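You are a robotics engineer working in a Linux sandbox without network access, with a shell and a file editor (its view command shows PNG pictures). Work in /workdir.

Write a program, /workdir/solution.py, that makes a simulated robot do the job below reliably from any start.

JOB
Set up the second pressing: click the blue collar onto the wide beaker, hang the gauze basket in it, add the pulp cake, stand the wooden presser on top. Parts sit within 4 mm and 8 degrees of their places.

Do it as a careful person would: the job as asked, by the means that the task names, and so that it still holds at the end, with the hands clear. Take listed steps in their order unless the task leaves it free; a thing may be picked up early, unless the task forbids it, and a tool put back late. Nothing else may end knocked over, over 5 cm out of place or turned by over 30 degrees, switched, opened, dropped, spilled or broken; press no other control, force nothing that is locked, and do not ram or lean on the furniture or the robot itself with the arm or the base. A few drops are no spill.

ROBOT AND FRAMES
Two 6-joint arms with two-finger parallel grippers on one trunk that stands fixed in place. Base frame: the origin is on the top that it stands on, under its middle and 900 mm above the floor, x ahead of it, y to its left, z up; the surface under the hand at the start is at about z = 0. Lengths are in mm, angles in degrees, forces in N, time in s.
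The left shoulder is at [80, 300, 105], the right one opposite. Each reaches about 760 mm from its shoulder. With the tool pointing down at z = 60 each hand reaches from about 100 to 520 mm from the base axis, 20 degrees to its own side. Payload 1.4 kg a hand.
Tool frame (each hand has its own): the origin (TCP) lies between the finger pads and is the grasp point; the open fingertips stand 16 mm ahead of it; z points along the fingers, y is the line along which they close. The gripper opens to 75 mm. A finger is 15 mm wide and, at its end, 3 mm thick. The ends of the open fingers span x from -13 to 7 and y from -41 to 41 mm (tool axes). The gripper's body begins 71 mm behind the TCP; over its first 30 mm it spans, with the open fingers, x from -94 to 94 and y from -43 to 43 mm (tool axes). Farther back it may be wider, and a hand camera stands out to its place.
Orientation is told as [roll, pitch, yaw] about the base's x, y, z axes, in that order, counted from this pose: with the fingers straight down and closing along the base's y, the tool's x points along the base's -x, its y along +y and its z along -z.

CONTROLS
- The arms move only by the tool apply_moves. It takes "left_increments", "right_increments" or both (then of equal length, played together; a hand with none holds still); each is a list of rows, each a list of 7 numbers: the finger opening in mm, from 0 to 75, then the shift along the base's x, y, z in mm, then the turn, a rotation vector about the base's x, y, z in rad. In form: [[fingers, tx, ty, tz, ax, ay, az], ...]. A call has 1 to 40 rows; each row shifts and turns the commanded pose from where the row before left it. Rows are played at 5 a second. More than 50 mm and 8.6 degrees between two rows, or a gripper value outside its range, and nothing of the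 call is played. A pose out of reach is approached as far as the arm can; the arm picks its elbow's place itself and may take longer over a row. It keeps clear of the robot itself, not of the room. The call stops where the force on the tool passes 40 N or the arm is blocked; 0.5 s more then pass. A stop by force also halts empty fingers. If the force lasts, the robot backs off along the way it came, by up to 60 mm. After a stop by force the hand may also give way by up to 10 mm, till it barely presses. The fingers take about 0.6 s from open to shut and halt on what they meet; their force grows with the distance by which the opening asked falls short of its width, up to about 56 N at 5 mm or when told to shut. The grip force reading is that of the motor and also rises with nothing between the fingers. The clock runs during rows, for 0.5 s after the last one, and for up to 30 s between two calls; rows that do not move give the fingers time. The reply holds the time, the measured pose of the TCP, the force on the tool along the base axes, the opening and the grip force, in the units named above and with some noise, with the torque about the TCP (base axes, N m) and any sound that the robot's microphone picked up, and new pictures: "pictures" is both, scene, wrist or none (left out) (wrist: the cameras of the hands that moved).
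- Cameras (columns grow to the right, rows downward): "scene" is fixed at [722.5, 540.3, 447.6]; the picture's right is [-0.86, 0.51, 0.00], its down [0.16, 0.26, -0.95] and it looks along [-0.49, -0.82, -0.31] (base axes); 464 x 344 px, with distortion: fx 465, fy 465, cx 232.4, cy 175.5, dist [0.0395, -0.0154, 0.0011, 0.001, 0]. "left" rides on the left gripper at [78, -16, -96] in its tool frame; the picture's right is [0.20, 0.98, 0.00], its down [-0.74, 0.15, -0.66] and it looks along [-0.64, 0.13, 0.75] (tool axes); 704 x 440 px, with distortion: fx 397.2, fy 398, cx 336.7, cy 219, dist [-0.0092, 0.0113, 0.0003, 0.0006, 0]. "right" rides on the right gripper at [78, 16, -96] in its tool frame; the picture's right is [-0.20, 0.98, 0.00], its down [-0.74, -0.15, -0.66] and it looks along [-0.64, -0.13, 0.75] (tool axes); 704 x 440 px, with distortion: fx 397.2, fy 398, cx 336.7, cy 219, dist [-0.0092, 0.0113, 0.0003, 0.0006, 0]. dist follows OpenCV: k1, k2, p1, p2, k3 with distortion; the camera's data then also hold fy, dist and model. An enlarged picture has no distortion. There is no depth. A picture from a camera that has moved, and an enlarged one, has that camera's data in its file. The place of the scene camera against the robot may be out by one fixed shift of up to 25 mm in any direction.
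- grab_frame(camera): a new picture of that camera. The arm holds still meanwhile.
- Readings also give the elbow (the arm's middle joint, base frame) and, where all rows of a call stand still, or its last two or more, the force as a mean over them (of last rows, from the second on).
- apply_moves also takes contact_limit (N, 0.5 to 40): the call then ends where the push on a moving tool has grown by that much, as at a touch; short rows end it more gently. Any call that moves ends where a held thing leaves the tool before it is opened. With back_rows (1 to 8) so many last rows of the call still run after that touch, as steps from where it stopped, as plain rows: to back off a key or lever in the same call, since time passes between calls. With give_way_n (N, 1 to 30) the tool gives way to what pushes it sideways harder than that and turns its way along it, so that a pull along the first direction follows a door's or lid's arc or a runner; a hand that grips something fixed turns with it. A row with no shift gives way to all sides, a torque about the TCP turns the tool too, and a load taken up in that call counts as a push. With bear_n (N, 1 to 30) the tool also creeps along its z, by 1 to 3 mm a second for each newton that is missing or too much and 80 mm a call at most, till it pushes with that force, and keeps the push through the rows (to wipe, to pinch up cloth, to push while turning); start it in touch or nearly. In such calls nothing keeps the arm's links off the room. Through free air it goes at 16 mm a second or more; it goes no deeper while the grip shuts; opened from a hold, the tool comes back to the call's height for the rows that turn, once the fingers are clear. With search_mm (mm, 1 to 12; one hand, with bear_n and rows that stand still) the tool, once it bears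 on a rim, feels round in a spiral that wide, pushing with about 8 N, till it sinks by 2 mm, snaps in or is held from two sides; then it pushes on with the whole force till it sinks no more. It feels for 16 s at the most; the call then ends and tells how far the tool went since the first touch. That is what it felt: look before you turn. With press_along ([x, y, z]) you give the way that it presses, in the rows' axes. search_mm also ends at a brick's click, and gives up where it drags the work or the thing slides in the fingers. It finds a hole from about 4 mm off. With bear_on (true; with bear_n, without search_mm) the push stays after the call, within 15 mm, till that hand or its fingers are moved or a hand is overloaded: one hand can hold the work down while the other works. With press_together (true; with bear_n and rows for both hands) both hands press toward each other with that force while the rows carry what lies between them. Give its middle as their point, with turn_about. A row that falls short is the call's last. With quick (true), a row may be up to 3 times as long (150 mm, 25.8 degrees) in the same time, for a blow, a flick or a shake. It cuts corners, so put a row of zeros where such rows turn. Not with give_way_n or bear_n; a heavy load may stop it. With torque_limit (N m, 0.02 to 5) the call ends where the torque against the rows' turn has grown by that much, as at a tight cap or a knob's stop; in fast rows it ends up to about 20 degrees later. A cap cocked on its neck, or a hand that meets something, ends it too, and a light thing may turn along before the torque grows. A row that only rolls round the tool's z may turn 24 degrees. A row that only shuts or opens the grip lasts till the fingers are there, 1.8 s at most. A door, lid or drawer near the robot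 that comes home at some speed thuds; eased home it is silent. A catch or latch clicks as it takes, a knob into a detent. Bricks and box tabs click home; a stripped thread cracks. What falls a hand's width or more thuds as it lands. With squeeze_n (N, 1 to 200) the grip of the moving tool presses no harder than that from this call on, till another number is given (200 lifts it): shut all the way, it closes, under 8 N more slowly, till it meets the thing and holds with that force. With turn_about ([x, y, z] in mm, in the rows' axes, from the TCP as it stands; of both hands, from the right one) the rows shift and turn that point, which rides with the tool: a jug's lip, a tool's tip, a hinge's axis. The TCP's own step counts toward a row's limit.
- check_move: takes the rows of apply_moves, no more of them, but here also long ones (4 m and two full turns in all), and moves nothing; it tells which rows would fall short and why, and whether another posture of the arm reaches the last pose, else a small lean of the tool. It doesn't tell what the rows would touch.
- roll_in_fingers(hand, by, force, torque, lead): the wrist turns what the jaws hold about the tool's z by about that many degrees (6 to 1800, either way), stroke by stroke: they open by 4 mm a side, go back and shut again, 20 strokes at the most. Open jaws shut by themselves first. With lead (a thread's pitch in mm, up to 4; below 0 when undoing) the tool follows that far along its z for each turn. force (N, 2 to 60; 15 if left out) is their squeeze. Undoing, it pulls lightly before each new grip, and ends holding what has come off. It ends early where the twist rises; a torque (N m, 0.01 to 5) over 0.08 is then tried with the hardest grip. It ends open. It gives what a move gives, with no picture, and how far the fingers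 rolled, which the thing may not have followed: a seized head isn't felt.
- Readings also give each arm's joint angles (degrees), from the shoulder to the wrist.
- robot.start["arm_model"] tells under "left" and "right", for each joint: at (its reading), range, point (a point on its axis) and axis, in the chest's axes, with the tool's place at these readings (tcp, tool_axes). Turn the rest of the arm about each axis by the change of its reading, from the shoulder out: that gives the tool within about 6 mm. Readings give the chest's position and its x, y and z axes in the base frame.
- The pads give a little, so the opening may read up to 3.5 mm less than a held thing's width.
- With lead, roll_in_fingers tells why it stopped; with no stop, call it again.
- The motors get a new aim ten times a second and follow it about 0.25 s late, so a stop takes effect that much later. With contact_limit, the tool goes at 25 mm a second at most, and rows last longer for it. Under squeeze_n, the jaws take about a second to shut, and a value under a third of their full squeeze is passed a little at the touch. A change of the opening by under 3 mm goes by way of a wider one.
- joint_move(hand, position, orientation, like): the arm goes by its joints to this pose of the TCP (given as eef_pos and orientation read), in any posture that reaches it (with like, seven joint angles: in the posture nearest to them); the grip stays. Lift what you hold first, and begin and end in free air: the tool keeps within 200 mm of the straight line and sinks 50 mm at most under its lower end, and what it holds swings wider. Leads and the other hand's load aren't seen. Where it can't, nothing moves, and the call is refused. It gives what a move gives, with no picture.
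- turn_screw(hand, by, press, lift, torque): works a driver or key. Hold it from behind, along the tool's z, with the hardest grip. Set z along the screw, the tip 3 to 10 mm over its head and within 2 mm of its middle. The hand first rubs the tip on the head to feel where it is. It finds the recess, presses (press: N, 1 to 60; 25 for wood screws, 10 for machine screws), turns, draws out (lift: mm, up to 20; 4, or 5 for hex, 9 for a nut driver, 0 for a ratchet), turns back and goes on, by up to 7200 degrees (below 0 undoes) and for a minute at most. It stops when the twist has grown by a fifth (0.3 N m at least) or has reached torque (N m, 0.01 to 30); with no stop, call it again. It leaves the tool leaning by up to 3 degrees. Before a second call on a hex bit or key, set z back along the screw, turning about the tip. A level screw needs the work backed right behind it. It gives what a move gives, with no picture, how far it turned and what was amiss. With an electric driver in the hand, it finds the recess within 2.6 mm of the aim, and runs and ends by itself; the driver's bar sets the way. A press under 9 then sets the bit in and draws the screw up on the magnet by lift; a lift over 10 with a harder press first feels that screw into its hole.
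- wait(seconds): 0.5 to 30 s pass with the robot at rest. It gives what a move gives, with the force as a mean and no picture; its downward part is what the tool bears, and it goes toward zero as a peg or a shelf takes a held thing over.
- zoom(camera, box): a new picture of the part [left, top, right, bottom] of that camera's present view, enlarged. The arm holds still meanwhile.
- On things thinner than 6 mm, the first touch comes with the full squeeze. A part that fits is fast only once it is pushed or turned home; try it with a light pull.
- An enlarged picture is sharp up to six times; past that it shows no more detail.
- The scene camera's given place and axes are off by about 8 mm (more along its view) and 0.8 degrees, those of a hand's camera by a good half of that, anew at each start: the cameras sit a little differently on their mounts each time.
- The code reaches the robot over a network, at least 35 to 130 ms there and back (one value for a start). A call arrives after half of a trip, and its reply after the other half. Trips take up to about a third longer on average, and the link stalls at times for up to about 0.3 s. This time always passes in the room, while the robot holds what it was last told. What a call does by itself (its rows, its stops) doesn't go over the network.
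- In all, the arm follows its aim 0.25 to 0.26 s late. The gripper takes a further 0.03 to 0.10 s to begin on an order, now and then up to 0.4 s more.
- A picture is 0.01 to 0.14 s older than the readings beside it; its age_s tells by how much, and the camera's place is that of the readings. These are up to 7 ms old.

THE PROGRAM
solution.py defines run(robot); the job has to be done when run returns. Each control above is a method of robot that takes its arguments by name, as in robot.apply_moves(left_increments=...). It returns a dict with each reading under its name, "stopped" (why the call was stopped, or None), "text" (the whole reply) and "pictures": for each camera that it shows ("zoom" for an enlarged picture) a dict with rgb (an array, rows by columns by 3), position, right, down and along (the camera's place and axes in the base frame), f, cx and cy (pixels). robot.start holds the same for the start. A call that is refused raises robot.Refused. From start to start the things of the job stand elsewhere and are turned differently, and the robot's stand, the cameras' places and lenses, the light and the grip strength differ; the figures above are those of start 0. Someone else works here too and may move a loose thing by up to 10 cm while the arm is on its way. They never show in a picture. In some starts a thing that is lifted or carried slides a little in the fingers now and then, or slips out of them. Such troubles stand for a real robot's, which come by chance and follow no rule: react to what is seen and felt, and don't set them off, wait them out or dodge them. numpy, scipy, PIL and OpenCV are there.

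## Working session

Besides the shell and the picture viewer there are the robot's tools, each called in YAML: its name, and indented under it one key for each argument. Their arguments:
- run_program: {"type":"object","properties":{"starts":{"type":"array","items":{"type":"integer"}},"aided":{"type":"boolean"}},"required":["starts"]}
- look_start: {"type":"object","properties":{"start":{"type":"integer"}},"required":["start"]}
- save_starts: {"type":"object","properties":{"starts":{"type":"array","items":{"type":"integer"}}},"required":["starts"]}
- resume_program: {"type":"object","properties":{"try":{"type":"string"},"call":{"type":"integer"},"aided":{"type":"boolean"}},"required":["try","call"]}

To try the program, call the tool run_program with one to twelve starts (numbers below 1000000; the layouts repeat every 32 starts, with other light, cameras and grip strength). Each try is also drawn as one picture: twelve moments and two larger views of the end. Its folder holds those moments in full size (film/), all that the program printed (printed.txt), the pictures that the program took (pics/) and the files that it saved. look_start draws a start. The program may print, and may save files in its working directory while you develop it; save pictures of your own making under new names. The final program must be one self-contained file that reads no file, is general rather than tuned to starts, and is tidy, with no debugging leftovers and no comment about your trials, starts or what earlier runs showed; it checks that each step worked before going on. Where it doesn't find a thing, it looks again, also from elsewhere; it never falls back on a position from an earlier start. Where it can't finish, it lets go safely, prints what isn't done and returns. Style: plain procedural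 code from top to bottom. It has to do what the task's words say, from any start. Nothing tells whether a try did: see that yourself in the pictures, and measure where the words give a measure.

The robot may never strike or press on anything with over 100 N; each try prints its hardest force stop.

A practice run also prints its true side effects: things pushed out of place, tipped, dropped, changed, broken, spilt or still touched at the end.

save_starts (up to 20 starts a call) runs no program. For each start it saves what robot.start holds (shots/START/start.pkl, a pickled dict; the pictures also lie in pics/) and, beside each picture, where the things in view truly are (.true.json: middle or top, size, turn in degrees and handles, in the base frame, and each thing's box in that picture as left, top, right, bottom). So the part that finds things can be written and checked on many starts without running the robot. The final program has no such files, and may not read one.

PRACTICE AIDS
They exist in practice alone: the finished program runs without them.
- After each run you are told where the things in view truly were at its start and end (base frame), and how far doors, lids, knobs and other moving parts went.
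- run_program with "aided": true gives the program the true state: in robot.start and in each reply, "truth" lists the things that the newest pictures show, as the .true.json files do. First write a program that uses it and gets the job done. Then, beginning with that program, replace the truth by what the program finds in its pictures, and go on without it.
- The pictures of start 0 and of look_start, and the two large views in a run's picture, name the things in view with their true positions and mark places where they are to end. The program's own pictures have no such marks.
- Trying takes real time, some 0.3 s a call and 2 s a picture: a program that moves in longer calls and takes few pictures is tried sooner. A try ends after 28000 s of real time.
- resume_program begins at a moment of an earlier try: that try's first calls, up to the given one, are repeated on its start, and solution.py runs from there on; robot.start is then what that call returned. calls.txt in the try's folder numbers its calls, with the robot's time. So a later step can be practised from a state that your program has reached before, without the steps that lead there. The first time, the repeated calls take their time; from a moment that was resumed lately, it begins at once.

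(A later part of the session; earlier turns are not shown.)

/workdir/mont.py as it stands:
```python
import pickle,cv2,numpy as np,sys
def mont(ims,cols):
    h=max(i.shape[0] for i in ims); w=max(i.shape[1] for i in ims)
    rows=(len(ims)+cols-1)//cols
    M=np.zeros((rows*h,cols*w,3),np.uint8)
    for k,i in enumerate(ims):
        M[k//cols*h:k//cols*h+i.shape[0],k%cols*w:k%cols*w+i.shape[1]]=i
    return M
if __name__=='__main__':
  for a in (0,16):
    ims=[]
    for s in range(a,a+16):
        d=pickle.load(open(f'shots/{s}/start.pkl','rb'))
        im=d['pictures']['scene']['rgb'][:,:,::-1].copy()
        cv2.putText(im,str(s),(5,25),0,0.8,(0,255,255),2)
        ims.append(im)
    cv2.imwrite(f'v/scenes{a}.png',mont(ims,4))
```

```bash
cd /workdir && python3 - <<'E'
import cv2
from mont import mont
d='runs/048_start265/pics/'
ims=[]
for n in ['118_right','122_right','125_right','130_right','133_right','159_right']:
    im=cv2.imread(d+n+'.png');cv2.putText(im,n,(5,25),0,0.8,(0,255,255),2);ims.append(im)
cv2.imwrite('v/a.png',mont(ims,2))
E
cat src/30_vision.py
```

```text
# ---------------------------------------------------------------- pictures

def nominal_mount(hand):
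    if hand == "right":
        return MOUNT_POSITION, MOUNT_AXES
    mirror = np.diag([1.0, -1.0, 1.0])
    return mirror @ MOUNT_POSITION, mirror @ MOUNT_AXES @ np.diag([-1.0, 1.0, 1.0])


def project(view, points, camera=None):
    """Pixels of points; those behind the camera or far outside its view land off the picture."""
    position, axes = camera or view["camera"]
    local = (points - position) @ axes
    depth = np.maximum(local[..., 2], 1.0)
    x, y = np.clip(local[..., 0] / depth, -3, 3), np.clip(local[..., 1] / depth, -3, 3)
    fx, fy, cx, cy, k1, k2, p1, p2 = view["lens"]
    r2 = x * x + y * y
    k = 1 + k1 * r2 + k2 * r2 * r2
    return np.stack([cx + fx * (x * k + 2 * p1 * x * y + p2 * (r2 + 2 * x * x)),
                     cy + fy * (y * k + 2 * p2 * x * y + p1 * (r2 + 2 * y * y))], -1)


def sample(image, pixels):
    """The image's values at these pixels, zero outside it."""
    pixels = np.asarray(pixels, np.float32)
    grid = pixels if pixels.ndim == 3 else pixels.reshape(1, -1, 2)
    return cv2.remap(image, grid, None, cv2.INTER_LINEAR).reshape(pixels.shape[:-1])


def features(rgb):
    """Brightness and the three colours that matter, with the colour cast taken out."""
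    image = rgb.astype(np.float32) + 1
    grey = image[::4, ::4].reshape(-1, 3)
    grey = grey[(np.ptp(grey, axis=1) < 0.35 * grey.max(1)) & (grey[:, 1] > 20) & (grey.max(1) < 240)]
    if len(grey) > 100:
        cast = np.median(grey / grey[:, 1:2], axis=0)
        image = np.minimum(image / cast, 256 / cast.max())  # overexposed white stays white
    red, green, blue = cv2.split(image.astype(np.float32))
    level = (red + green + blue) / 3
    light, blueness = np.sqrt(level + 10) / 5, (blue - (red + green) / 2) / (0.25 * level + 55)
    disc = cv2.getStructuringElement(cv2.MORPH_ELLIPSE, (7, 7))
    pulp = cv2.morphologyEx(light, cv2.MORPH_OPEN, disc)
    return dict(light=light, blue=blueness, steel=light - 1.5 * np.maximum(blueness - 0.3, 0),
                pulp=pulp, grain=cv2.morphologyEx(light, cv2.MORPH_CLOSE, disc) - pulp,
                wood=np.clip(2 * np.minimum(1.3 * (red - green), 1.3 * (green - blue)), -10, red - blue + 10)
                / (0.45 * level + 40),
                red=(red - green - np.abs(green - blue)) / (0.5 * level + 60))


def paint(mask, pixels, value=0.0):
    hull = cv2.convexHull(np.round(pixels.reshape(-1, 2) * 4).astype(np.int32))
    cv2.fillConvexPoly(mask, hull, value, shift=2)


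def aim_view(view, tool, mount):
    """Sets where the picture was taken from, and marks the pixels that the fingers leave free."""
    view["tool"], view["camera"] = tool, compose(tool, mount)
    free = np.ones(view["light"].shape, np.float32)
    for side in (1, -1):
        for piece in FINGER_PIECES:
            paint(free, project(view, (piece + [0, view["opening"] / 2, 0]) * [1, side, 1], mount))
    view["free"] = cv2.erode(free, np.ones((7, 7)), borderValue=0)
    return view


def hide(view, name, pose, see_inside=False):
    """A copy of the view in which this part's pixels are no longer free."""
    part, free = PARTS[name], np.ones_like(view["free"])
    rings = [project(view, place_points(pose, circle(r, z))) for r, z in part["profile"]]
    for lower, upper in zip(rings, rings[1:]):
        paint(free, np.vstack([lower, upper]))
    if see_inside or name == "collar":
        paint(free, project(view, place_points(pose, circle(*part["mouth"]))), 1.0)
    if "handle" in part:
        inner, outer, top, _ = part["handle"]
        box = np.array([[x, y, z] for x in (inner - 18, outer) for y in (-11, 11) for z in (top - 10, top + 1)])
        paint(free, project(view, place_points(pose, box)))
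    return dict(view, free=view["free"] * cv2.erode(free, np.ones((7, 7))))


def trace_edges(image, pixels, normals, kinds, reach):
    """For each pixel, the offset along its normal to the best edge within reach, and that edge's strength."""
    steps = np.arange(-np.ceil(reach) - 4, np.ceil(reach) + 4.1, 0.5)
    along = pixels[:, None] + normals[:, None] * steps[None, :, None]
    across = normals[:, None, ::-1] * [1, -1]
    along = np.clip(along, 1, np.array(image.shape[::-1]) - 2.0)
    profiles = sum(sample(image, along + k * across) for k in (-1, 0, 1)) / 3
    slope = 5.5 * gaussian_filter1d(profiles, 1.8, axis=1, order=1)
    ridge = -22 * gaussian_filter1d(profiles, 2.2, axis=1, order=2)
    kinds = kinds[:, None]
    answer = np.select([kinds == "outline", kinds == "hole", kinds == "ridge"], [-slope, slope, ridge], np.abs(slope))
    peaks = (answer >= np.roll(answer, 1, 1)) & (answer >= np.roll(answer, -1, 1)) & (np.abs(steps) <= reach)
    merit = peaks * answer / (np.abs(answer) + 0.25) * np.exp(-0.5 * (steps / reach) ** 2)
    best = np.clip(merit.argmax(1), 1, len(steps) - 2)
    rows = np.arange(len(pixels))
    before, at, after = answer[rows, best - 1], answer[rows, best], answer[rows, best + 1]
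    fine = np.clip(0.25 * (after - before) / np.maximum(2 * at - before - after, 1e-6), -0.25, 0.25)
    return steps[best] + fine, np.where(merit.max(1) > 0, at, 0.0)


def calibrate_mount(hand, views):
    """Where the camera truly sits on the hand, from the outline of the fingers in several pictures."""
    position, axes = nominal_mount(hand)
    models = []
    for view in views:
        points, tangents = [], []
        for side in (1, -1):
            corners = (FINGER_OUTLINE + [0, view["opening"] / 2, 0]) * [1, side, 1]
            for k, count in enumerate((8, 10, 1, 2, 5, 10) if view["opening"] > 45 else (8, 10)):
                points += [corners[k] + (i + 0.5) / count * (corners[k + 1] - corners[k]) for i in range(count)]
                tangents += [unit(corners[k + 1] - corners[k])] * count
        models.append((view, np.array(points), np.array(tangents)))

    shifts = np.mgrid[-14:15, -14:15, -14:15].reshape(3, -1).T
    score = 0
    for view, points, _ in models:
        light = cv2.GaussianBlur(view["light"], (0, 0), 0.8)
        edges = np.minimum(np.hypot(cv2.Sobel(light, -1, 1, 0), cv2.Sobel(light, -1, 0, 1)), 0.6)
        edges = cv2.GaussianBlur(edges, (0, 0), 1.5)
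        for point in points[points[:, 2] > -20]:
            score = score + sample(edges, project(view, point - shifts, (position, axes)))

    def mount(x):
        return position + x[:3], rotation(x[3:] / 100) @ axes

    x = np.r_[shifts[np.argmax(score)], 0.0, 0.0, 0.0]
    for reach in (6, 4, 3, 2, 2):
        normal_matrix, gradient = np.diag([0, 0, 0, 9.0, 9.0, 9.0]), -9 * np.r_[0, 0, 0, x[3:]]
        for view, points, tangents in models:
            pixels = project(view, points, mount(x))
            normals = unit(project(view, points + 0.1 * tangents, mount(x)) - pixels)[:, ::-1] * [1, -1]
            offset, strength = trace_edges(view["light"], pixels, normals, np.array(["step"] * len(points)), reach)
            slopes = np.stack([((project(view, points, mount(x + d)) - pixels) * normals).sum(1) / 0.01
                               for d in 0.01 * np.eye(6)], 1)
            weight = np.minimum(strength / 0.15, 1) / (1 + (4 * offset / reach) ** 2)
            normal_matrix += slopes.T @ (weight[:, None] * slopes)
            gradient += slopes.T @ (weight * offset)
        x = x + np.linalg.solve(normal_matrix + 0.01 * np.eye(6), gradient)
    return mount(x)


# ---------------------------------------------------------------- finding parts

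def visible_rings(view, name, pose):
    """Points of the part's rings that make an edge in this view: place, outward direction and kind."""
    part = PARTS[name]
    eye = pose[1].T @ (view["camera"][0] - pose[0])
    corners = np.array(part["profile"], float)
    solid = np.vstack([np.linspace(a, b, 2 + int(abs(b[1] - a[1]) / 3)) for a, b in zip(corners, corners[1:])])
    holes = np.array([ring[:2] for ring in part["rings"] if ring[2] == "hole"])
    points, kinds = [], []
    for radius, height, kind in part["rings"]:
        ring = circle(radius, height, int(30 + 1.3 * radius))
        others = holes if kind == "hole" else solid[solid[:, 1] > height + 1] if kind == "step" else solid
        share = (others[:, 1] - eye[2]) / (height - eye[2])
        beyond = np.linalg.norm(eye[:2] + share[:, None, None] * (ring - eye)[:, :2], axis=2) - others[:, :1]
        if kind != "ridge":
            ring = ring[(beyond.max(0) < 0.05) if kind == "hole" else (beyond.min(0) > -0.05)]
        points.append(ring)
        kinds += [kind] * len(ring)
    points = np.vstack(points)
    return points, unit(points * [1, 1, 0]), np.array(kinds)


def fit_part(view, name, pose, doubt, reach=7.0):
    """Draws the part's rings onto the picture's edges.

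    The given pose is the first guess, good to doubt = (mm of height, degrees of tilt).
    Returns the pose, the share of its edges that are in view, and the share of those that were found.
    """
    part = PARTS[name]
    pivot, hinges = part["search"][0] * UP, swing(UP, pose[1][:, 2])[:, :2]
    prior = np.diag(1 / np.array([30, 30, doubt[0], np.radians(doubt[1]), np.radians(doubt[1])]) ** 2)

    def posed(x):
        axes = rotation(hinges @ x[3:]) @ pose[1]
        return pose[0] + x[:3] + (pose[1] - axes) @ pivot, axes

    x = np.zeros(5)
    for width in np.r_[np.geomspace(reach, 2, 5), 2]:
        points, outward, kinds = visible_rings(view, name, posed(x))
        pixels = project(view, place_points(posed(x), points))
        free = sample(view["free"], pixels) > 0.9
        if free.sum() < 12:
            return dict(name=name, pose=pose, seen=0.0, support=0.0)
        points, outward, kinds, pixels = points[free], outward[free], kinds[free], pixels[free]
        tangents = project(view, place_points(posed(x), points + 0.1 * np.cross(UP, outward))) - pixels
        normals = unit(tangents)[:, ::-1] * [1, -1]
        normals *= np.sign(((project(view, place_points(posed(x), points + 0.1 * outward)) - pixels)
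                            * normals).sum(1) + 1e-9)[:, None]
        offset, strength = trace_edges(view[part["feature"]], pixels, normals, kinds, width)
        slopes = np.stack([((project(view, place_points(posed(x + d), points)) - pixels) * normals).sum(1) / d.sum()
                           for d in np.diag([0.01, 0.01, 0.01, 1e-4, 1e-4])], 1)
        rough = 0.5 + (name == "cake") * 250 / np.linalg.norm(view["camera"][0] - pose[0])
        step = np.zeros(5)
        for _ in range(4):
            miss = offset - slopes @ step
            weight = np.minimum(strength / 0.15, 1) / (1 + (miss / max(width / 3, rough)) ** 2) ** 2 / (2 * rough) ** 2
            information = slopes.T @ (weight[:, None] * slopes)
            step = np.linalg.solve(information + prior, slopes.T @ (weight * offset) - prior @ x)
        x = x + step
    found = (np.abs(offset - slopes @ step) < 0.4 + rough) * np.clip(strength / 0.12, 0, 1)
    return dict(name=name, pose=posed(x), seen=free.mean(), support=found.mean(), information=information)


def spot_circles(view, name, around, span, height_doubt, count):
    """Places near `around` where the picture shows the part's circles, the clearest first.

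    Each comes twice: at the expected height, and at the height that the circles' size suggests.
    """
    height, radii = PARTS[name]["search"]
    step = max(np.clip((view["camera"][0][2] - around[2] - height) / 250, 0.7, 1.5), radii[0] / 45)
    ticks = np.arange(-span - radii[0], span + radii[0], step)
    grid = np.stack([*np.meshgrid(ticks, ticks), np.zeros((len(ticks),) * 2)], -1)
    pixels = project(view, around + grid + height * UP)
    flat = cv2.GaussianBlur(sample(view[PARTS[name]["feature"]], pixels), (0, 0), 0.8)
    gx, gy = cv2.Sobel(flat, -1, 1, 0), cv2.Sobel(flat, -1, 0, 1)
    damping = cv2.erode(sample(view["free"], pixels), np.ones((3, 3))) / (gx * gx + gy * gy + 0.15)
    cosine, sine = (gx * gx - gy * gy) * damping, 2 * gx * gy * damping
    half = int(1.1 * radii[0] / step) + 4
    ky, kx = np.mgrid[-half:half + 1, -half:half + 1] * step
    twice = 2 * np.arctan2(ky, kx)
    scores = []
    scales = 1 + np.linspace(-1, 1, 5) * min(0.08, height_doubt / 80)
    for scale in scales:
        band = sum(np.exp(-0.5 * ((np.hypot(kx, ky) - scale * r) / (1.2 * step)) ** 2) for r in radii)
        band /= band.sum()
        scores.append(sum(cv2.filter2D(image, -1, (band * wave).astype(np.float32), borderType=cv2.BORDER_CONSTANT)
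                          for image, wave in ((cosine, np.cos(twice)), (sine, np.sin(twice)))))
    score = np.max(scores, 0) * (np.linalg.norm(grid, axis=2) < span)
    peaks = np.argwhere((score == maximum_filter(score, int(12 / step))) & (score > 0.1))
    places = []
    for row, column in sorted(peaks, key=lambda peak: -score[tuple(peak)])[:count]:
        scale = scales[np.argmax([s[row, column] for s in scores])]
        eye = view["camera"][0]
        places.append([eye + (around + grid[row, column] + height * UP - eye) / k - height * UP for k in {1.0, scale}])
    return places


def surface(view, feature, pose, radii, height):
    """The feature's values where level circles on a part are in view."""
    pixels = project(view, place_points(pose, np.vstack([circle(r, height, 36) for r in radii])))
    values = sample(view[feature], pixels)[sample(view["free"], pixels) > 0.9]
    return values if len(values) > 5 else np.zeros(1)


def find_handle(view, name, pose):
    """The pose turned so that its x points along the part's handle; None if the handle doesn't show."""
    inner, outer, height, colour = PARTS[name]["handle"]
    angles = np.arange(0, 360, 2.0)
    along, across = direction(angles)[:, None], direction(angles + 90)[:, None]
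    spine = along * np.linspace(inner + 4, outer - 8, 12)[:, None] + height * UP
    shares = []
    for offsets in ((-6, 0, 6), (-24, 24)):
        pixels = project(view, place_points(pose, np.concatenate([spine + k * across for k in offsets], 1)))
        free = sample(view["free"], pixels) > 0.9
        shares.append(((sample(view[colour], pixels) > 0.5) & free).sum(1) / np.maximum(free.sum(1), 12))
    score = gaussian_filter1d(shares[0] - shares[1], 1, mode="wrap")
    least = 0.35 if name == "pot" else 0.55  # the strainer's handle is bare wire at its ends
    return (pose[0], pose[1] @ about_z(angles[score.argmax()])) if score.max() > least else None


def looks_right(view, name, pose):
    """Whether the inside of a fitted outline has the part's colour."""
    if name == "collar":
        return np.mean(surface(view, "blue", pose, (46, 52, 58), 15) > 0.45) > 0.7
    if name == "presser":
        return np.mean(surface(view, "wood", pose, (10, 20, 27), 15) > 0.25) > 0.7
    if name == "cake":
        light, grain, blue = (surface(view, key, pose, (4, 11, 18), 26) for key in ("light", "grain", "blue"))
        darkest = 1.6 if pose[0][2] > 30 else 2.1  # it lies in shade in the basket
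        return np.median(light) > darkest and grain.mean() < 0.1 and np.median(np.abs(blue)) < 0.22
    return True


def detect(view, name, around, span, doubt=(8.0, 3.0), count=4):
    """All good sightings of a standing part with its foot near `around`, the best first."""
    sightings = []
    for places in spot_circles(view, name, around, span, doubt[0], count) + [[around]]:
        fit = max((fit_part(view, name, (place, np.eye(3)), doubt) for place in places), key=lambda fit: fit["support"])
        if fit["seen"] < 0.3 or fit["support"] < 0.5 or not looks_right(view, name, fit["pose"]):
            continue
        turned = find_handle(view, name, fit["pose"]) if "handle" in PARTS[name] else None
        fit.update(pose=turned or fit["pose"], handle=turned is not None)
        fit["score"] = fit["support"] * min(1.0, 0.3 + fit["seen"]) + 0.2 * fit["handle"]
        sightings.append(fit)
    return sorted(sightings, key=lambda fit: -fit["score"])


def tipped_pose(guess):
    """The pose of the basket on its side, from its foot's x and y, its mouth's heading and its handle's side."""
    axes = about_z(guess[2]) @ rotation([0, np.radians(TIPPED), 0]) @ about_z(guess[3] * HANDLE_ROLL)
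    return np.array([guess[0], guess[1], 35.4]), axes


def match_tipped(view, guesses):
    """How well a picture shows the gauze and the red handle of the basket on its side, for each guess; 1 at best."""
    def top_of_wall(*heights):
        return np.vstack([circle(38, height, 24)[8:17] for height in heights])

    def along_handle(radii, *heights):
        return np.array([radius * direction(HANDLE_ROLL) + height * UP for radius in radii for height in heights])

    def share(feature, points):
        x, y, toward, side = guesses.T[..., None]
        ahead, across, height = place_points(tipped_pose(np.zeros(4)), np.vstack(points)).T[..., None]
        pixels = project(view, np.stack([x, y, 0 * x], -1) + ahead * direction(toward)
                         + across * direction(toward + 90 * side) + height * UP)
        return (np.clip(sample(view[feature], pixels) / 0.6, 0, 1) * sample(view["free"], pixels)).mean(1)

    beside_wall = [[0, y, z] for y in (-46, 46) for z in (8, 16, 24, 32)]
    gauze = share("grain", [top_of_wall(5, 20, 37)]) - share("grain", [top_of_wall(-6, 50), beside_wall])
    handle = (share("red", [along_handle(range(62, 115, 10), 49, 55)])
              - share("red", [along_handle((50, 125), 49, 55), along_handle((65, 110), 41, 63)]))
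    return np.maximum(gauze, 0) * handle


def spot_tipped(view):
    """The score and the pose of the best match for the basket on its side, tried from everything that is red."""
    ahead, across, height = place_points(tipped_pose([0, 0, 0, 1]), np.array([87, 0, 52]))
    ticks = np.arange(-380, 380, 5.0)
    grid = np.stack(np.meshgrid(ticks + view["camera"][0][0], ticks + view["camera"][0][1], height), -1)[:, :, 0]
    pixels = project(view, grid)
    reds = grid[sample(view["red"], pixels) * sample(view["free"], pixels) > 0.5]
    guesses = np.array([[*(red - ahead * direction(toward) - across * direction(toward + 90 * side))[:2], toward, side]
                        for red in reds[::1 + len(reds) // 150] for toward in YAWS for side in (1, -1)]
                       + [[0, 0, 0, 1]])
    random = np.random.default_rng(0)
    for spread in (5, 3, 1.5, 0.7):
        best = guesses[np.argsort(-match_tipped(view, guesses))[:20]]
        scatter = spread * random.normal(size=(100 * len(best), 4)) * [1, 1, 1, 0]
        guesses = np.vstack([best, best.repeat(100, 0) + scatter])
    return match_tipped(view, best[:1])[0], tipped_pose(best[0])
```

View /workdir/v/a.png

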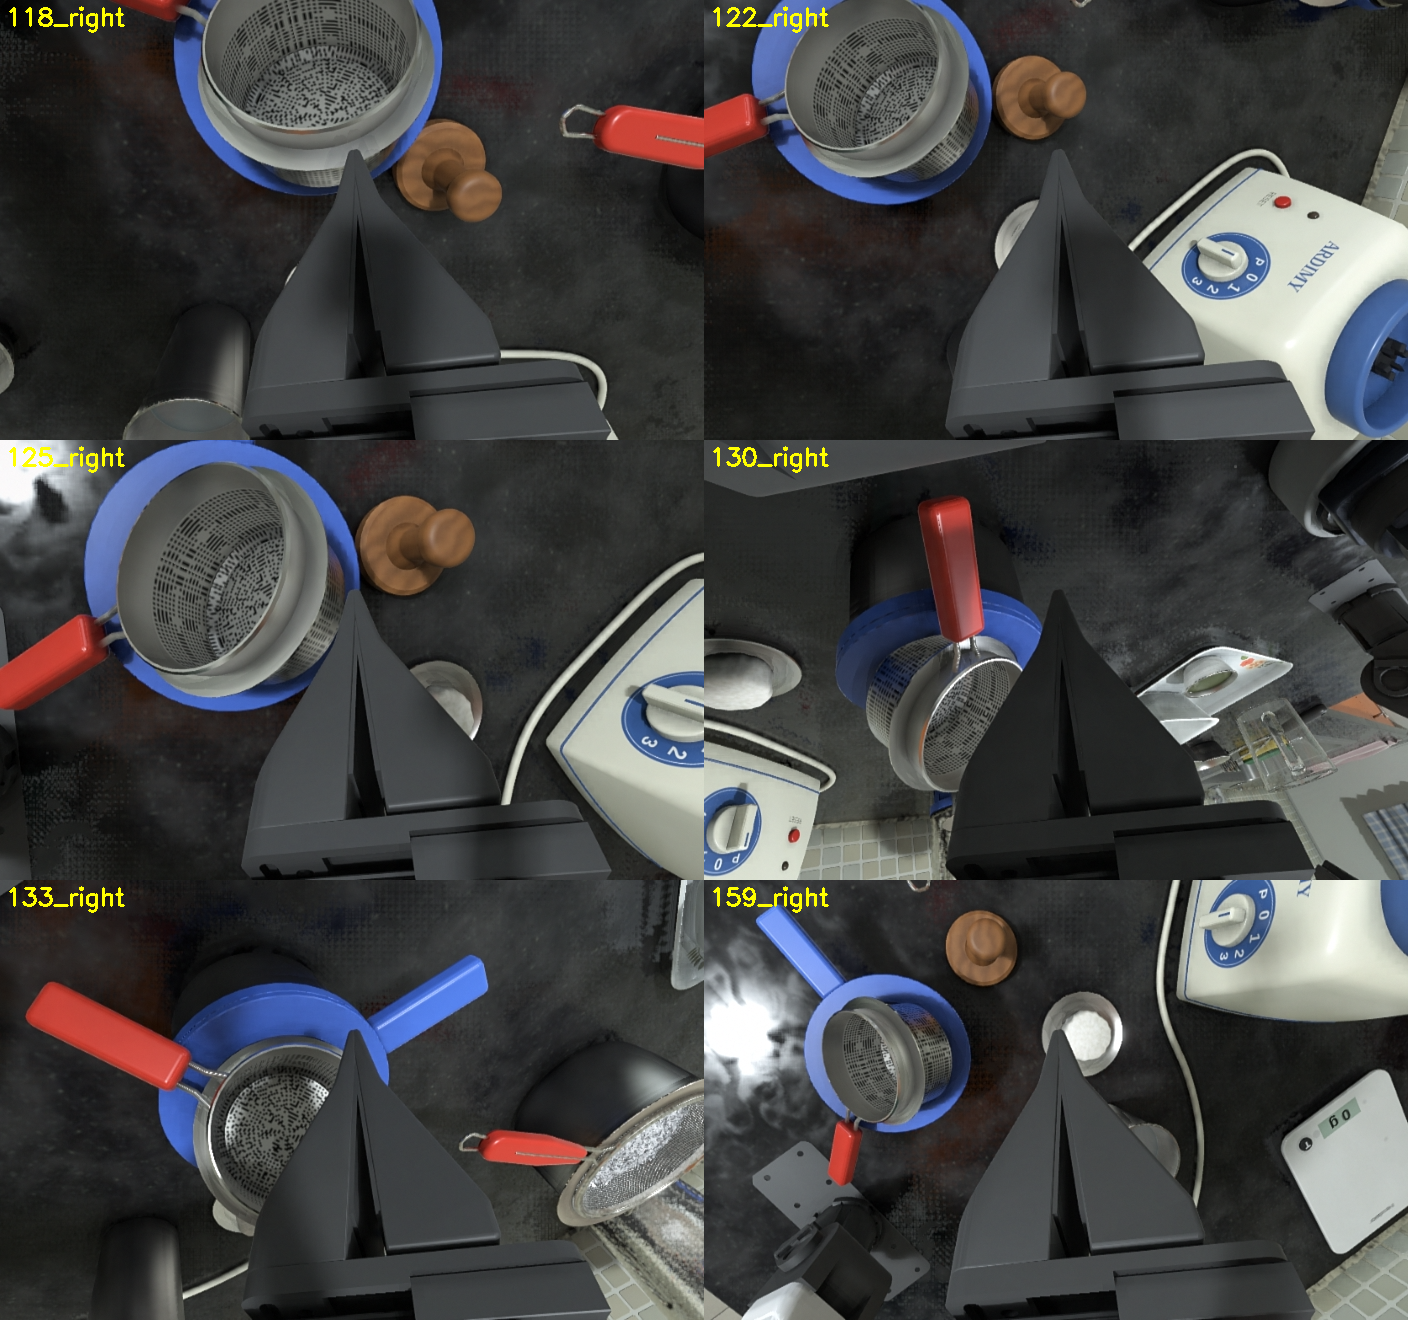

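```bash
cd /workdir && cat dbg.py; echo ------; cat exd.py; echo -----; head -c 1500 exd.txt; echo; cat src/20_arms.py
```

```text
# ======== development hooks
import pickle,time,functools,os
np.set_printoptions(precision=1,suppress=True,linewidth=220)
DBG=SimpleNamespace(truth={},views=[],n=0,cell=None,t0=time.time(),depth=0,calls=0)
NAMES={'collar':'blue collar','beaker':'wide steel beaker','basket':'gauze basket','cake':'pulp cake','presser':'wooden presser','tumbler':'steel tumbler','pot':'steel pot'}
def truepose(t,n):
    o={'collar':32.5,'basket':35.5}.get(n,0);c=np.array(t['centre'],float)-o*direction(np.array(t['yaw'],float));c[2]=t['foot_top_z'][0];return c
def tru(n):
    t=DBG.truth.get(NAMES[n]);return None if t is None else truepose(t,n)
def rel(n):
    a,b=tru(n),tru(STEPS[n]['onto'])
    return None if a is None or b is None else a-b-STEPS[n]['seat']*UP+2*UP*(n=='cake')
def say(*a): print('  '*DBG.depth+' '.join(str(round(float(x),2)) if isinstance(x,(float,np.floating)) else str(x) for x in a))
_note=note
def note(arm,reply):
    _note(arm,reply);DBG.calls+=1
    for t in reply.get('truth') or []: DBG.truth[t['name']]=t
    DBG.last=reply
    if arm.load and NAMES[arm.load[0]] in [t['name'] for t in reply.get('truth') or []]:
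        t=DBG.truth[NAMES[arm.load[0]]];T=tool_pose(arm)
        say('      H',DBG.calls-2,'rel',rel(arm.load[0]),'t',reply.get('time_s'),'z',round(T[0][2]),'inhand',T[1].T@(np.array(t['centre'])-T[0]),'tilt',t.get('tilt'),'open',arm.opening)
    if getattr(DBG,'watch',None) and reply.get('truth'): say('      W',DBG.calls-2,'tip',place_points(tool_pose(arm),np.array([4,0,16.5]))-tru('basket'),'rel',rel(DBG.watch),'basket',tru('basket'),'F',reply[arm.hand+'_force'])
    if getattr(DBG,'tipwatch',None) and reply.get('truth'): t=DBG.truth['gauze basket'];say('      T',DBG.calls-2,'tip',place_points(tool_pose(arm),FINGERTIP),t['centre'],'yaw',t['yaw'],'tilt',t['tilt'],'F',reply[arm.hand+'_force'],'tumbler',DBG.truth.get('steel tumbler',{}).get('centre'))
    if reply.get('stopped'): say('STOPPED',DBG.calls-2,reply['stopped'],reply[arm.hand+'_force'])
    for l in reply.get('text','').splitlines():
        if not l.startswith(('left','right','time_s','chest','truth','stopped')) and reply is not arm.robot.start and 'picture' not in l and len(l)<300 and l.strip(): say('TEXT',l)
    return reply
_take=take_view
def take_view(arm):
    v=_take(arm);v['rgb']=DBG.last['pictures'][arm.hand]['rgb'];v['id']=len(DBG.views)+DBG.first;v['fits']=[];v['load']=arm.load;v['truth']=dict(DBG.truth);v['offsets']=arm.offsets
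    DBG.views.append(dict({k:v[k] for k in('id','q','opening','lens','tool','camera','load','truth','offsets','arm','fits')},png=cv2.imencode('.png',v['rgb'])[1],free=cv2.imencode('.png',(v['free']>.5).astype(np.uint8))[1]))
    if v['id']>9: say('view',v['id'],'call',DBG.calls-2,'tcp',tool_pose(arm)[0],'open',arm.opening,'F',DBG.last[arm.hand+'_force'],DBG.last[arm.hand+'_gripper_force'],*[f"{n} {tru(n)} t{DBG.truth[NAMES[n]].get('tilt','')}" for n in NAMES if tru(n) is not None and n==DBG.part])
    return v
_fit=fit_part
def fit_part(view,name,pose,*a,**k):
    f=_fit(view,name,pose,*a,**k)
    if 'fits' in view and (f['support']>.6 or not DBG.indetect):
        view['fits'].append((f,view['camera']))
        if view['id']>9 and not DBG.insearch and (not DBG.indetect or abs(f['pose'][0][2]-pose[0][2])<15):
            say('  fit',name,'seen',f['seen'],'sup',f['support'],f['pose'][0],'tilt',np.degrees(f['pose'][1][:2,2]),'moved',f['pose'][0]-pose[0],'err',None if tru(name) is None else f['pose'][0]-tru(name))
    return f
DBG.indetect=DBG.insearch=False
def flag(fn,key):
    def w(*a,**k):
        setattr(DBG,key,True)
        try: return fn(*a,**k)
        finally: setattr(DBG,key,False)
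    return w
detect=flag(detect,'indetect');sightings_in=flag(sightings_in,'insearch')
_play=play
def play(arm,*a,**k):
    r=_play(arm,*a,**k);DBG.cmd=arm.command;return r
_follow=follow
def follow(arm,path):
    if len(path)>8 and DBG.cell is not None:
        z=spread_points(tool_pose(arm,np.vstack([arm.q,path])),carried_points(arm))[...,2].min(1)
        if z.min()<min(z[0],z[-1],120)-8: say('DIP',z[0],z.min(),z[-1])
    _follow(arm,path);m=path[-1]-arm.q
    if np.linalg.norm(arm.command[0]-DBG.cmd[0])>4: say('REBASE',arm.command[0]-DBG.cmd[0])
    if np.abs(m).max()>1.5: say('MISS',DBG.calls-2,m,'F',DBG.last[arm.hand+'_force'])
_relax=relax
def relax(arm):
    say('relax',arm.command[0]-chain(arm,arm.q)[0][0],'F',DBG.last.get(arm.hand+'_force'));_relax(arm)
_spot=spot_tipped
def spot_tipped(v):
    r=_spot(v)
    if r[0]>.2: say('tipped',v.get('id'),r[0],r[1][0],heading(r[1][1][:,2]))
    return r
def checkpoint(cell,tag):
    r=cell.arms[0].robot
    for x in cell.arms: x.robot=None
    pickle.dump((cell,DBG.truth),open('cp_%s_%d.pkl'%(tag,DBG.calls-2),'wb'))
    for x in cell.arms: x.robot=r
def restore(robot,f):
    cell,DBG.truth=pickle.load(open(f,'rb'));DBG.calls=int(f[:-4].split('_')[-1])+2
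    for x in cell.arms: x.robot=robot
    if not hasattr(cell,'middles'): cell.middles=[np.zeros(3)]
    if not hasattr(cell,'fruitless'): cell.fruitless=[]
    if not hasattr(cell,'handled'): cell.handled=set(cell.stack[1:])|{a.load[0] for a in cell.arms if a.load}
    DBG.first=10;return cell
DBG.first=0;DBG.part=None
def traced(fn):
    def w(*a,**k):
        if a and hasattr(a[0],'poses'): DBG.cell=a[0]
        if fn.__name__=='stand_up': DBG.tipwatch=True
        if fn.__name__=='withdraw': DBG.tipwatch=False
        if fn.__name__=='do_step': DBG.part=a[1]
        if fn.__name__=='withdraw': checkpoint(a[0],DBG.part)
        if fn.__name__ not in('seat_errors','line_up','lower','swerve','withdraw'): say('>',fn.__name__,*[x for x in a if isinstance(x,str)],'t',round(time.time()-DBG.t0))
        DBG.depth+=1
        try: r=fn(*a,**k)
        finally: DBG.depth-=1
        if fn.__name__=='stand_up': DBG.tipwatch=False
        if fn.__name__=='survey':
            c=a[0];say('errors',*[x.errors for x in c.arms])
            for n,p in c.poses.items(): say(n,p[0],round(heading(p[1][:,0])),len([s for s in c.sightings if s['stand'][0]==n]),'err',None if tru(n) is None else p[0]-tru(n))
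            say('clutter',*[f'{n} {p[0][:2]} {heading(p[1][:,0]):.0f};' for n,p in c.clutter])
        elif fn.__name__=='seat_errors': say('SEAT',a[2],r,'true',rel(a[2]),DBG.truth.get(NAMES[a[2]],{}).get('tilt'))
        elif fn.__name__=='line_up':
            pl=a[1];est=compose(tool_pose(pl.arm),pl.arm.load[1])[0]-STEPS[pl.name]['seat']*UP
            if rel(pl.name) is not None: say('LINE',pl.name,r,'err',est-pl.base-rel(pl.name),'pre',est-a[0].poses[STEPS[pl.name]['onto']][0]-rel(pl.name))
        elif fn.__name__=='lower': say('LOWER',a[0].name,r,'rel',rel(a[0].name),'est',compose(tool_pose(a[0].arm),a[0].arm.load[1])[0]-a[0].base-STEPS[a[0].name]['seat']*UP)
        elif fn.__name__=='plan_touch': say('plan',r.arm.hand,r.cost,'z',r.axes[:,2]*57,'y',heading(r.axes[:,1]),r.ways[0][1])
        elif fn.__name__=='swerve':
            if r.any(): say('SWERVE',r)
        elif fn.__name__=='plan_transfer': say('plan',r.arm.hand,*[f'{k} {v:.1f}' for k,v in vars(r).items() if k not in('arm','name','start','ways','base')])
        elif isinstance(r,(bool,np.bool_,str)) and r is not True: say('<',fn.__name__,r)
        return r
    return w
for _n in('survey','plan_transfer','pick','put','sight','find','in_place','seat_errors','line_up','lower','swerve','do_step','withdraw','nudge','plan_touch','stand_up'):
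    if _n in globals(): globals()[_n]=traced(globals()[_n])
def show(v):
    v=dict(v,rgb=cv2.imdecode(v['png'],1),free=cv2.imdecode(v['free'],0))
    im=(255*(v['rgb'][:,:,::-1]/255)**.75*(0.75+.25*v['free'][...,None])).astype(np.uint8).copy()
    for f,cam in v['fits']:
        w=dict(v,camera=cam);pts,_,_=visible_rings(w,f['name'],f['pose']);u=project(w,place_points(f['pose'],pts))
        for x in u[::2]: cv2.circle(im,(int(x[0]*8),int(x[1]*8)),6,(0,255,0) if f['support']>.7 else (0,0,255),-1,cv2.LINE_AA,3)
    cv2.putText(im,str(v['id']),(5,25),0,.8,(0,255,255),2);return im
_run=run
def run(robot):
    try: _run(robot)
    except Exception:
        import traceback;print('CRASH',traceback.format_exc()[-1500:])
    finally:
        os.makedirs('dv',exist_ok=True)
        for v in DBG.views: cv2.imwrite('dv/%02d.jpg'%v['id'],show(v),[1,88])
        pickle.dump([dict({k:v[k] for k in('id','q','opening','lens','tool','camera','load','truth','offsets')},hand=v['arm'].hand,mount=v['arm'].mount,fits=[f for f,_ in v['fits']],png=v['png']) for v in DBG.views],open('views.pkl','wb'))
        say('END',*[f'{n} {rel(n)} t{DBG.truth.get(NAMES[n],{}).get("tilt")};' for n in STEPS]);import resource;u=resource.getrusage(resource.RUSAGE_SELF);say('done',round(time.time()-DBG.t0),'cpu',round(u.ru_utime+u.ru_stime),'MB',u.ru_maxrss//1024);print(('\n'*2500))
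------

# practice only: let go of each part at some point of its lift
DROPS={'collar':1,'basket':2,'cake':1,'presser':1}
_rng=np.random.default_rng(int(time.time()*1000)%100000+os.getpid())
_pick2=pick
def pick(cell,plan):
    _pick2(cell,plan);arm=plan.arm
    if DROPS[plan.name]>0 and plan.start[0][2]<20:
        DROPS[plan.name]-=1;foot=compose(tool_pose(arm),arm.load[1])[0][2];h=_rng.uniform(40,foot)
        glide(arm,raised(tool_pose(arm),h-foot),12)
        set_grip(arm,arm.opening+4);play(arm,[np.r_[0,0,10,0,0,0]]*2+[np.zeros(6)]*3);set_grip(arm,0,pictures='wrist');arm.command=arm.command
        t=DBG.truth[NAMES[plan.name]];say('DROP',plan.name,'from',round(h),'at',t['centre'],'tilt',t['tilt'],'moved',round(float(apart(tru(plan.name),plan.start[0]))))
        raise Setback('test drop')
-----
arm=cell.worker;DBG.watch='cake';in_place(cell,'cake',2.6)
    def drag(goal,push):
        basket=cell.poses['basket'][0]
        offset=(cell.poses['cake'][0]-basket)*[1,1,0]
        axes=grasp_pose('cake',basket,60,15,1)[1]
        tip=np.array([1.,0,16.3])
        above=(basket+offset+(height_of('basket')+15)*UP-axes@tip,axes)
        travel(arm,high_posture(cell,arm,above));glide(arm,above)
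        fit=refit(take_view(arm),'basket',cell.poses['basket'],LEVEL)
        spot=fit['pose'][0]+offset+CAKE_TOP*UP
        home_in(arm,tip,spot+8*UP)
        say('creep',creep(arm,tip,spot-12*UP,3,push_limit=push))
        end=place_points(tool_pose(arm),tip)-offset+goal
        for _ in range(6):
            way=(end-place_points(tool_pose(arm),tip))*[1,1,0]
            say('way',way,'cmd',arm.command[0]-chain(arm,arm.q)[0][0])
            if np.linalg.norm(way)<1: break
            glide(arm,(tool_pose(arm)[0]+way*min(1,4/np.linalg.norm(way)),tool_pose(arm)[1]),4)
        relax(arm);glide(arm,raised(tool_pose(arm),40),7);rise(cell,arm)
        in_place(cell,'cake',2.6)
    drag(np.zeros(3),3)
    drag(np.array([-6,6,0.]),2)
    drag(np.zeros(3),4)
    return

# ---------------------------------------------------------------- arms

def make_arm(robot, hand):
    model, chest = robot.start["arm_model"][hand], np.array(robot.start["chest position"])
    left, _, right = np.linalg.svd(np.array(model["tool_axes"]).T)
    limits = np.array(model["range"], float)[JOINTS]
    arm = SimpleNamespace(
        robot=robot, hand=hand, zero=np.array(model["at"])[JOINTS], low=limits[:, 0] + 3, high=limits[:, 1] - 3,
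        points=np.array(model["point"])[JOINTS] + chest, axes=unit(np.array(model["axis"], float)[JOINTS]),
        tool=(np.array(model["tcp"]) + chest, left @ right), mount=nominal_mount(hand),
        lead=np.zeros(6), grip=75.0, load=None, heard="")
    set_errors(arm, ERROR_MEAN)
    note(arm, robot.start)
    arm.command = chain(arm, arm.q)[0]
    return arm


def set_errors(arm, errors):
    arm.errors, arm.offsets, arm.twist = errors, errors[:6], rotation(np.radians(errors[6:9]))
    arm.shift = arm.tool[0] + errors[9:] - chain(arm, arm.zero + arm.offsets)[0][0]


def note(arm, reply):
    arm.q = np.array(reply[arm.hand + "_joint angles"])[JOINTS] - BACKLASH * np.clip(arm.lead / SLACK, -1, 1)
    arm.opening, arm.squeeze = reply[arm.hand + "_opening"], reply[arm.hand + "_gripper_force"]
    arm.heard += "".join(line for line in reply.get("text", "").splitlines() if line.startswith("heard"))
    return reply


def chain(arm, angles):
    """The tool's pose and the joints' points and axes, for one posture or many."""
    turns = np.radians(angles - arm.zero)[..., None, None]
    shift, turned = np.zeros(angles.shape[:-1] + (3,)), np.eye(3)
    points, axes = [], []
    for i, (point, axis) in enumerate(zip(arm.points, arm.axes)):
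        cross, turn = np.cross(np.eye(3), axis), turns[..., i, :, :]
        points.append(shift + turned @ point)
        turned = turned @ (np.eye(3) + np.sin(turn) * cross + (1 - np.cos(turn)) * (cross @ cross))
        axes.append(turned @ axis)
        shift = points[-1] - turned @ point
    return (shift + turned @ arm.tool[0], turned @ arm.tool[1]), np.stack(points, -2), np.stack(axes, -2)


def tool_pose(arm, q=None):
    """Where the tool truly is in this posture (the present one if none is given)."""
    position, axes = chain(arm, (arm.q if q is None else q) + arm.offsets)[0]
    return position + arm.shift, axes @ arm.twist


def solve(arm, pose, seed=None, lever=200.0):
    """Joint readings that come closest to one pose or many, and by how much they miss.

    A turn of one radian counts as much as `lever` mm: a short lever gives up the orientation first.
    """
    pose = pose[0] - arm.shift, pose[1] @ arm.twist.T
    if seed is None:
        seed = np.tile([0.0, 0, 90, 70, 90, 0], pose[0].shape[:-1] + (1,))
        seed[..., 0] = heading(pose[0] - arm.points[0]) * arm.axes[0][2]
    q = np.clip(seed, arm.low, arm.high)
    for _ in range(30):
        (position, turned), points, axes = chain(arm, q + arm.offsets)
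        miss = np.concatenate([pose[0] - position, lever / 2 * np.cross(turned, pose[1], axis=-2).sum(-1)], -1)
        slopes = np.concatenate([np.cross(axes, position[..., None, :] - points), lever * axes], -1)
        pull = (slopes @ miss[..., None])[..., 0]
        slopes = slopes * ~((q >= arm.high) & (pull > 0) | (q <= arm.low) & (pull < 0))[..., None]
        step = np.degrees(np.linalg.solve(slopes @ np.swapaxes(slopes, -1, -2) + 100 * np.eye(6),
                                          slopes @ miss[..., None])[..., 0])
        if np.abs(step).max() < 0.005:
            break
        q = np.clip(q + step / np.maximum(1, np.abs(step).max(-1, keepdims=True) / 20), arm.low, arm.high)
    askew = np.linalg.norm(turned - pose[1], axis=(-2, -1)) / 1.4
    return q, np.linalg.norm(pose[0] - position, axis=-1) + lever * askew


def play(arm, rows, **options):
    """Plays rows of shift and turn with the present grip; returns the last reply. A stop is a setback."""
    for first in range(0, len(rows), 40):
        batch = rows[first:first + 40]
        increments = [[float(arm.grip), *map(float, row)] for row in batch]
        reply = note(arm, arm.robot.apply_moves(**{arm.hand + "_increments": increments}, **options))
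        if reply["stopped"]:
            arm.lead, arm.command = np.zeros(6), chain(arm, arm.q)[0]
            raise Setback(reply["stopped"])
        for row in batch:
            arm.command = arm.command[0] + row[:3], rotation(row[3:]) @ arm.command[1]
    return reply


def row_between(a, b):
    return np.r_[b[0] - a[0], rotation_vector(b[1] @ a[1].T)]


def rows_through(arm, commands):
    """The shifts and turns that take the commanded pose from each posture to the next."""
    poses = list(zip(*chain(arm, np.array(commands))[0]))
    return [row_between(a, b) for a, b in zip(poses, poses[1:])]


def shortened(rows):
    """The same move in rows that are short enough, with a still one at the end."""
    counts = [int(max(np.linalg.norm(row[:3]) / 45, np.linalg.norm(row[3:]) / 0.14)) + 1 for row in rows]
    return [row / count for row, count in zip(rows, counts) for _ in range(count)] + [np.zeros(6)]


def relax(arm):
    """Takes the command back to where the arm is, so that it no longer pushes on anything."""
    arm.lead = np.zeros(6)
    play(arm, shortened([row_between(arm.command, chain(arm, arm.q)[0])]))


def follow(arm, path):
    """Takes the arm through these postures, commanding each joint ahead by as much as it trails."""
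    start = reached = arm.q
    commands = [arm.q + arm.lead]
    for q in path:
        moves = np.abs(q - reached) > 0.08
        arm.lead = np.where(moves, SLACK * np.sign(q - reached), arm.lead)
        reached = np.where(moves, q, reached)
        commands.append(reached + arm.lead)
    play(arm, shortened(rows_through(arm, commands)))
    miss = np.abs(reached - arm.q).max()
    if miss > 3:
        relax(arm)
    elif miss < 0.6 and np.abs(reached - start).max() > 8:  # a long move that arrives leaves no push behind
        arm.command = chain(arm, arm.q + arm.lead)[0]


def can_reach(arm, postures):
    """Whether the arm can go through these postures without meeting the robot itself."""
    way = np.vstack([np.linspace(a, b, 4)[1:] for a, b in zip([arm.q, *postures], postures)])
    rows = [[float(arm.grip), *map(float, row)] for row in rows_through(arm, [arm.q + arm.lead, *way])]
    return "fall short" not in arm.robot.check_move(**{arm.hand + "_increments": rows})["text"]


def eased(steps):
    """Shares of a move, row by row, that start and end slowly."""
    count = int(steps) + 1
    return (1 - np.cos(np.pi * np.arange(1, count + 1) / count))[:, None] / 2


def travel(arm, q):
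    """Moves by the joints, for long ways above everything."""
    distance = np.linalg.norm(tool_pose(arm, q)[0] - tool_pose(arm)[0])
    follow(arm, arm.q + eased(max(distance / 24, np.abs(q - arm.q).max() / 4.5) + 1) * (q - arm.q))


def glide(arm, pose, pace=10.0, lever=200.0):
    """Moves the tool along a straight line, by about `pace` mm a row."""
    position, axes = tool_pose(arm)
    turn = rotation_vector(pose[1] @ axes.T)
    shares = eased(max(np.linalg.norm(pose[0] - position), 200 * np.linalg.norm(turn)) / pace)
    poses = position + shares * (pose[0] - position), np.array([rotation(s * turn) @ axes for s in shares])
    follow(arm, solve(arm, poses, np.tile(arm.q, (len(shares), 1)), lever)[0])


def creep(arm, point, goal, stride, push_limit=4):
    """Lowers a point of the tool frame to the goal in short steps, each aimed anew; stops where it meets something.

    Returns the way that is left to go.
    """
    push = 0.0
    while True:
        position, axes = tool_pose(arm)
        way = goal - position - axes @ point
        if way[2] > -1.2 or push > push_limit:
            return way
        aim = position + way * [1, 1, 1 / np.ceil(-way[2] / stride)]
        follow(arm, [solve(arm, (aim, axes), arm.q, 100)[0]])
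        push = max(0, push + tool_pose(arm)[0][2] - aim[2] - 0.7)


def home_in(arm, point, goal):
    """Creeps to a goal in free air, and does so again from above if it arrives beside it."""
    for tolerance in (1.0, 1.2, 1.5, np.inf):
        way = creep(arm, point, goal, 5)
        if np.hypot(*way[:2]) < tolerance:
            return way
        glide(arm, (tool_pose(arm)[0] + way + 9 * UP, tool_pose(arm)[1]), 5)


def set_grip(arm, opening, **options):
    arm.grip = opening
    play(arm, np.zeros((3, 6)), **options)
```

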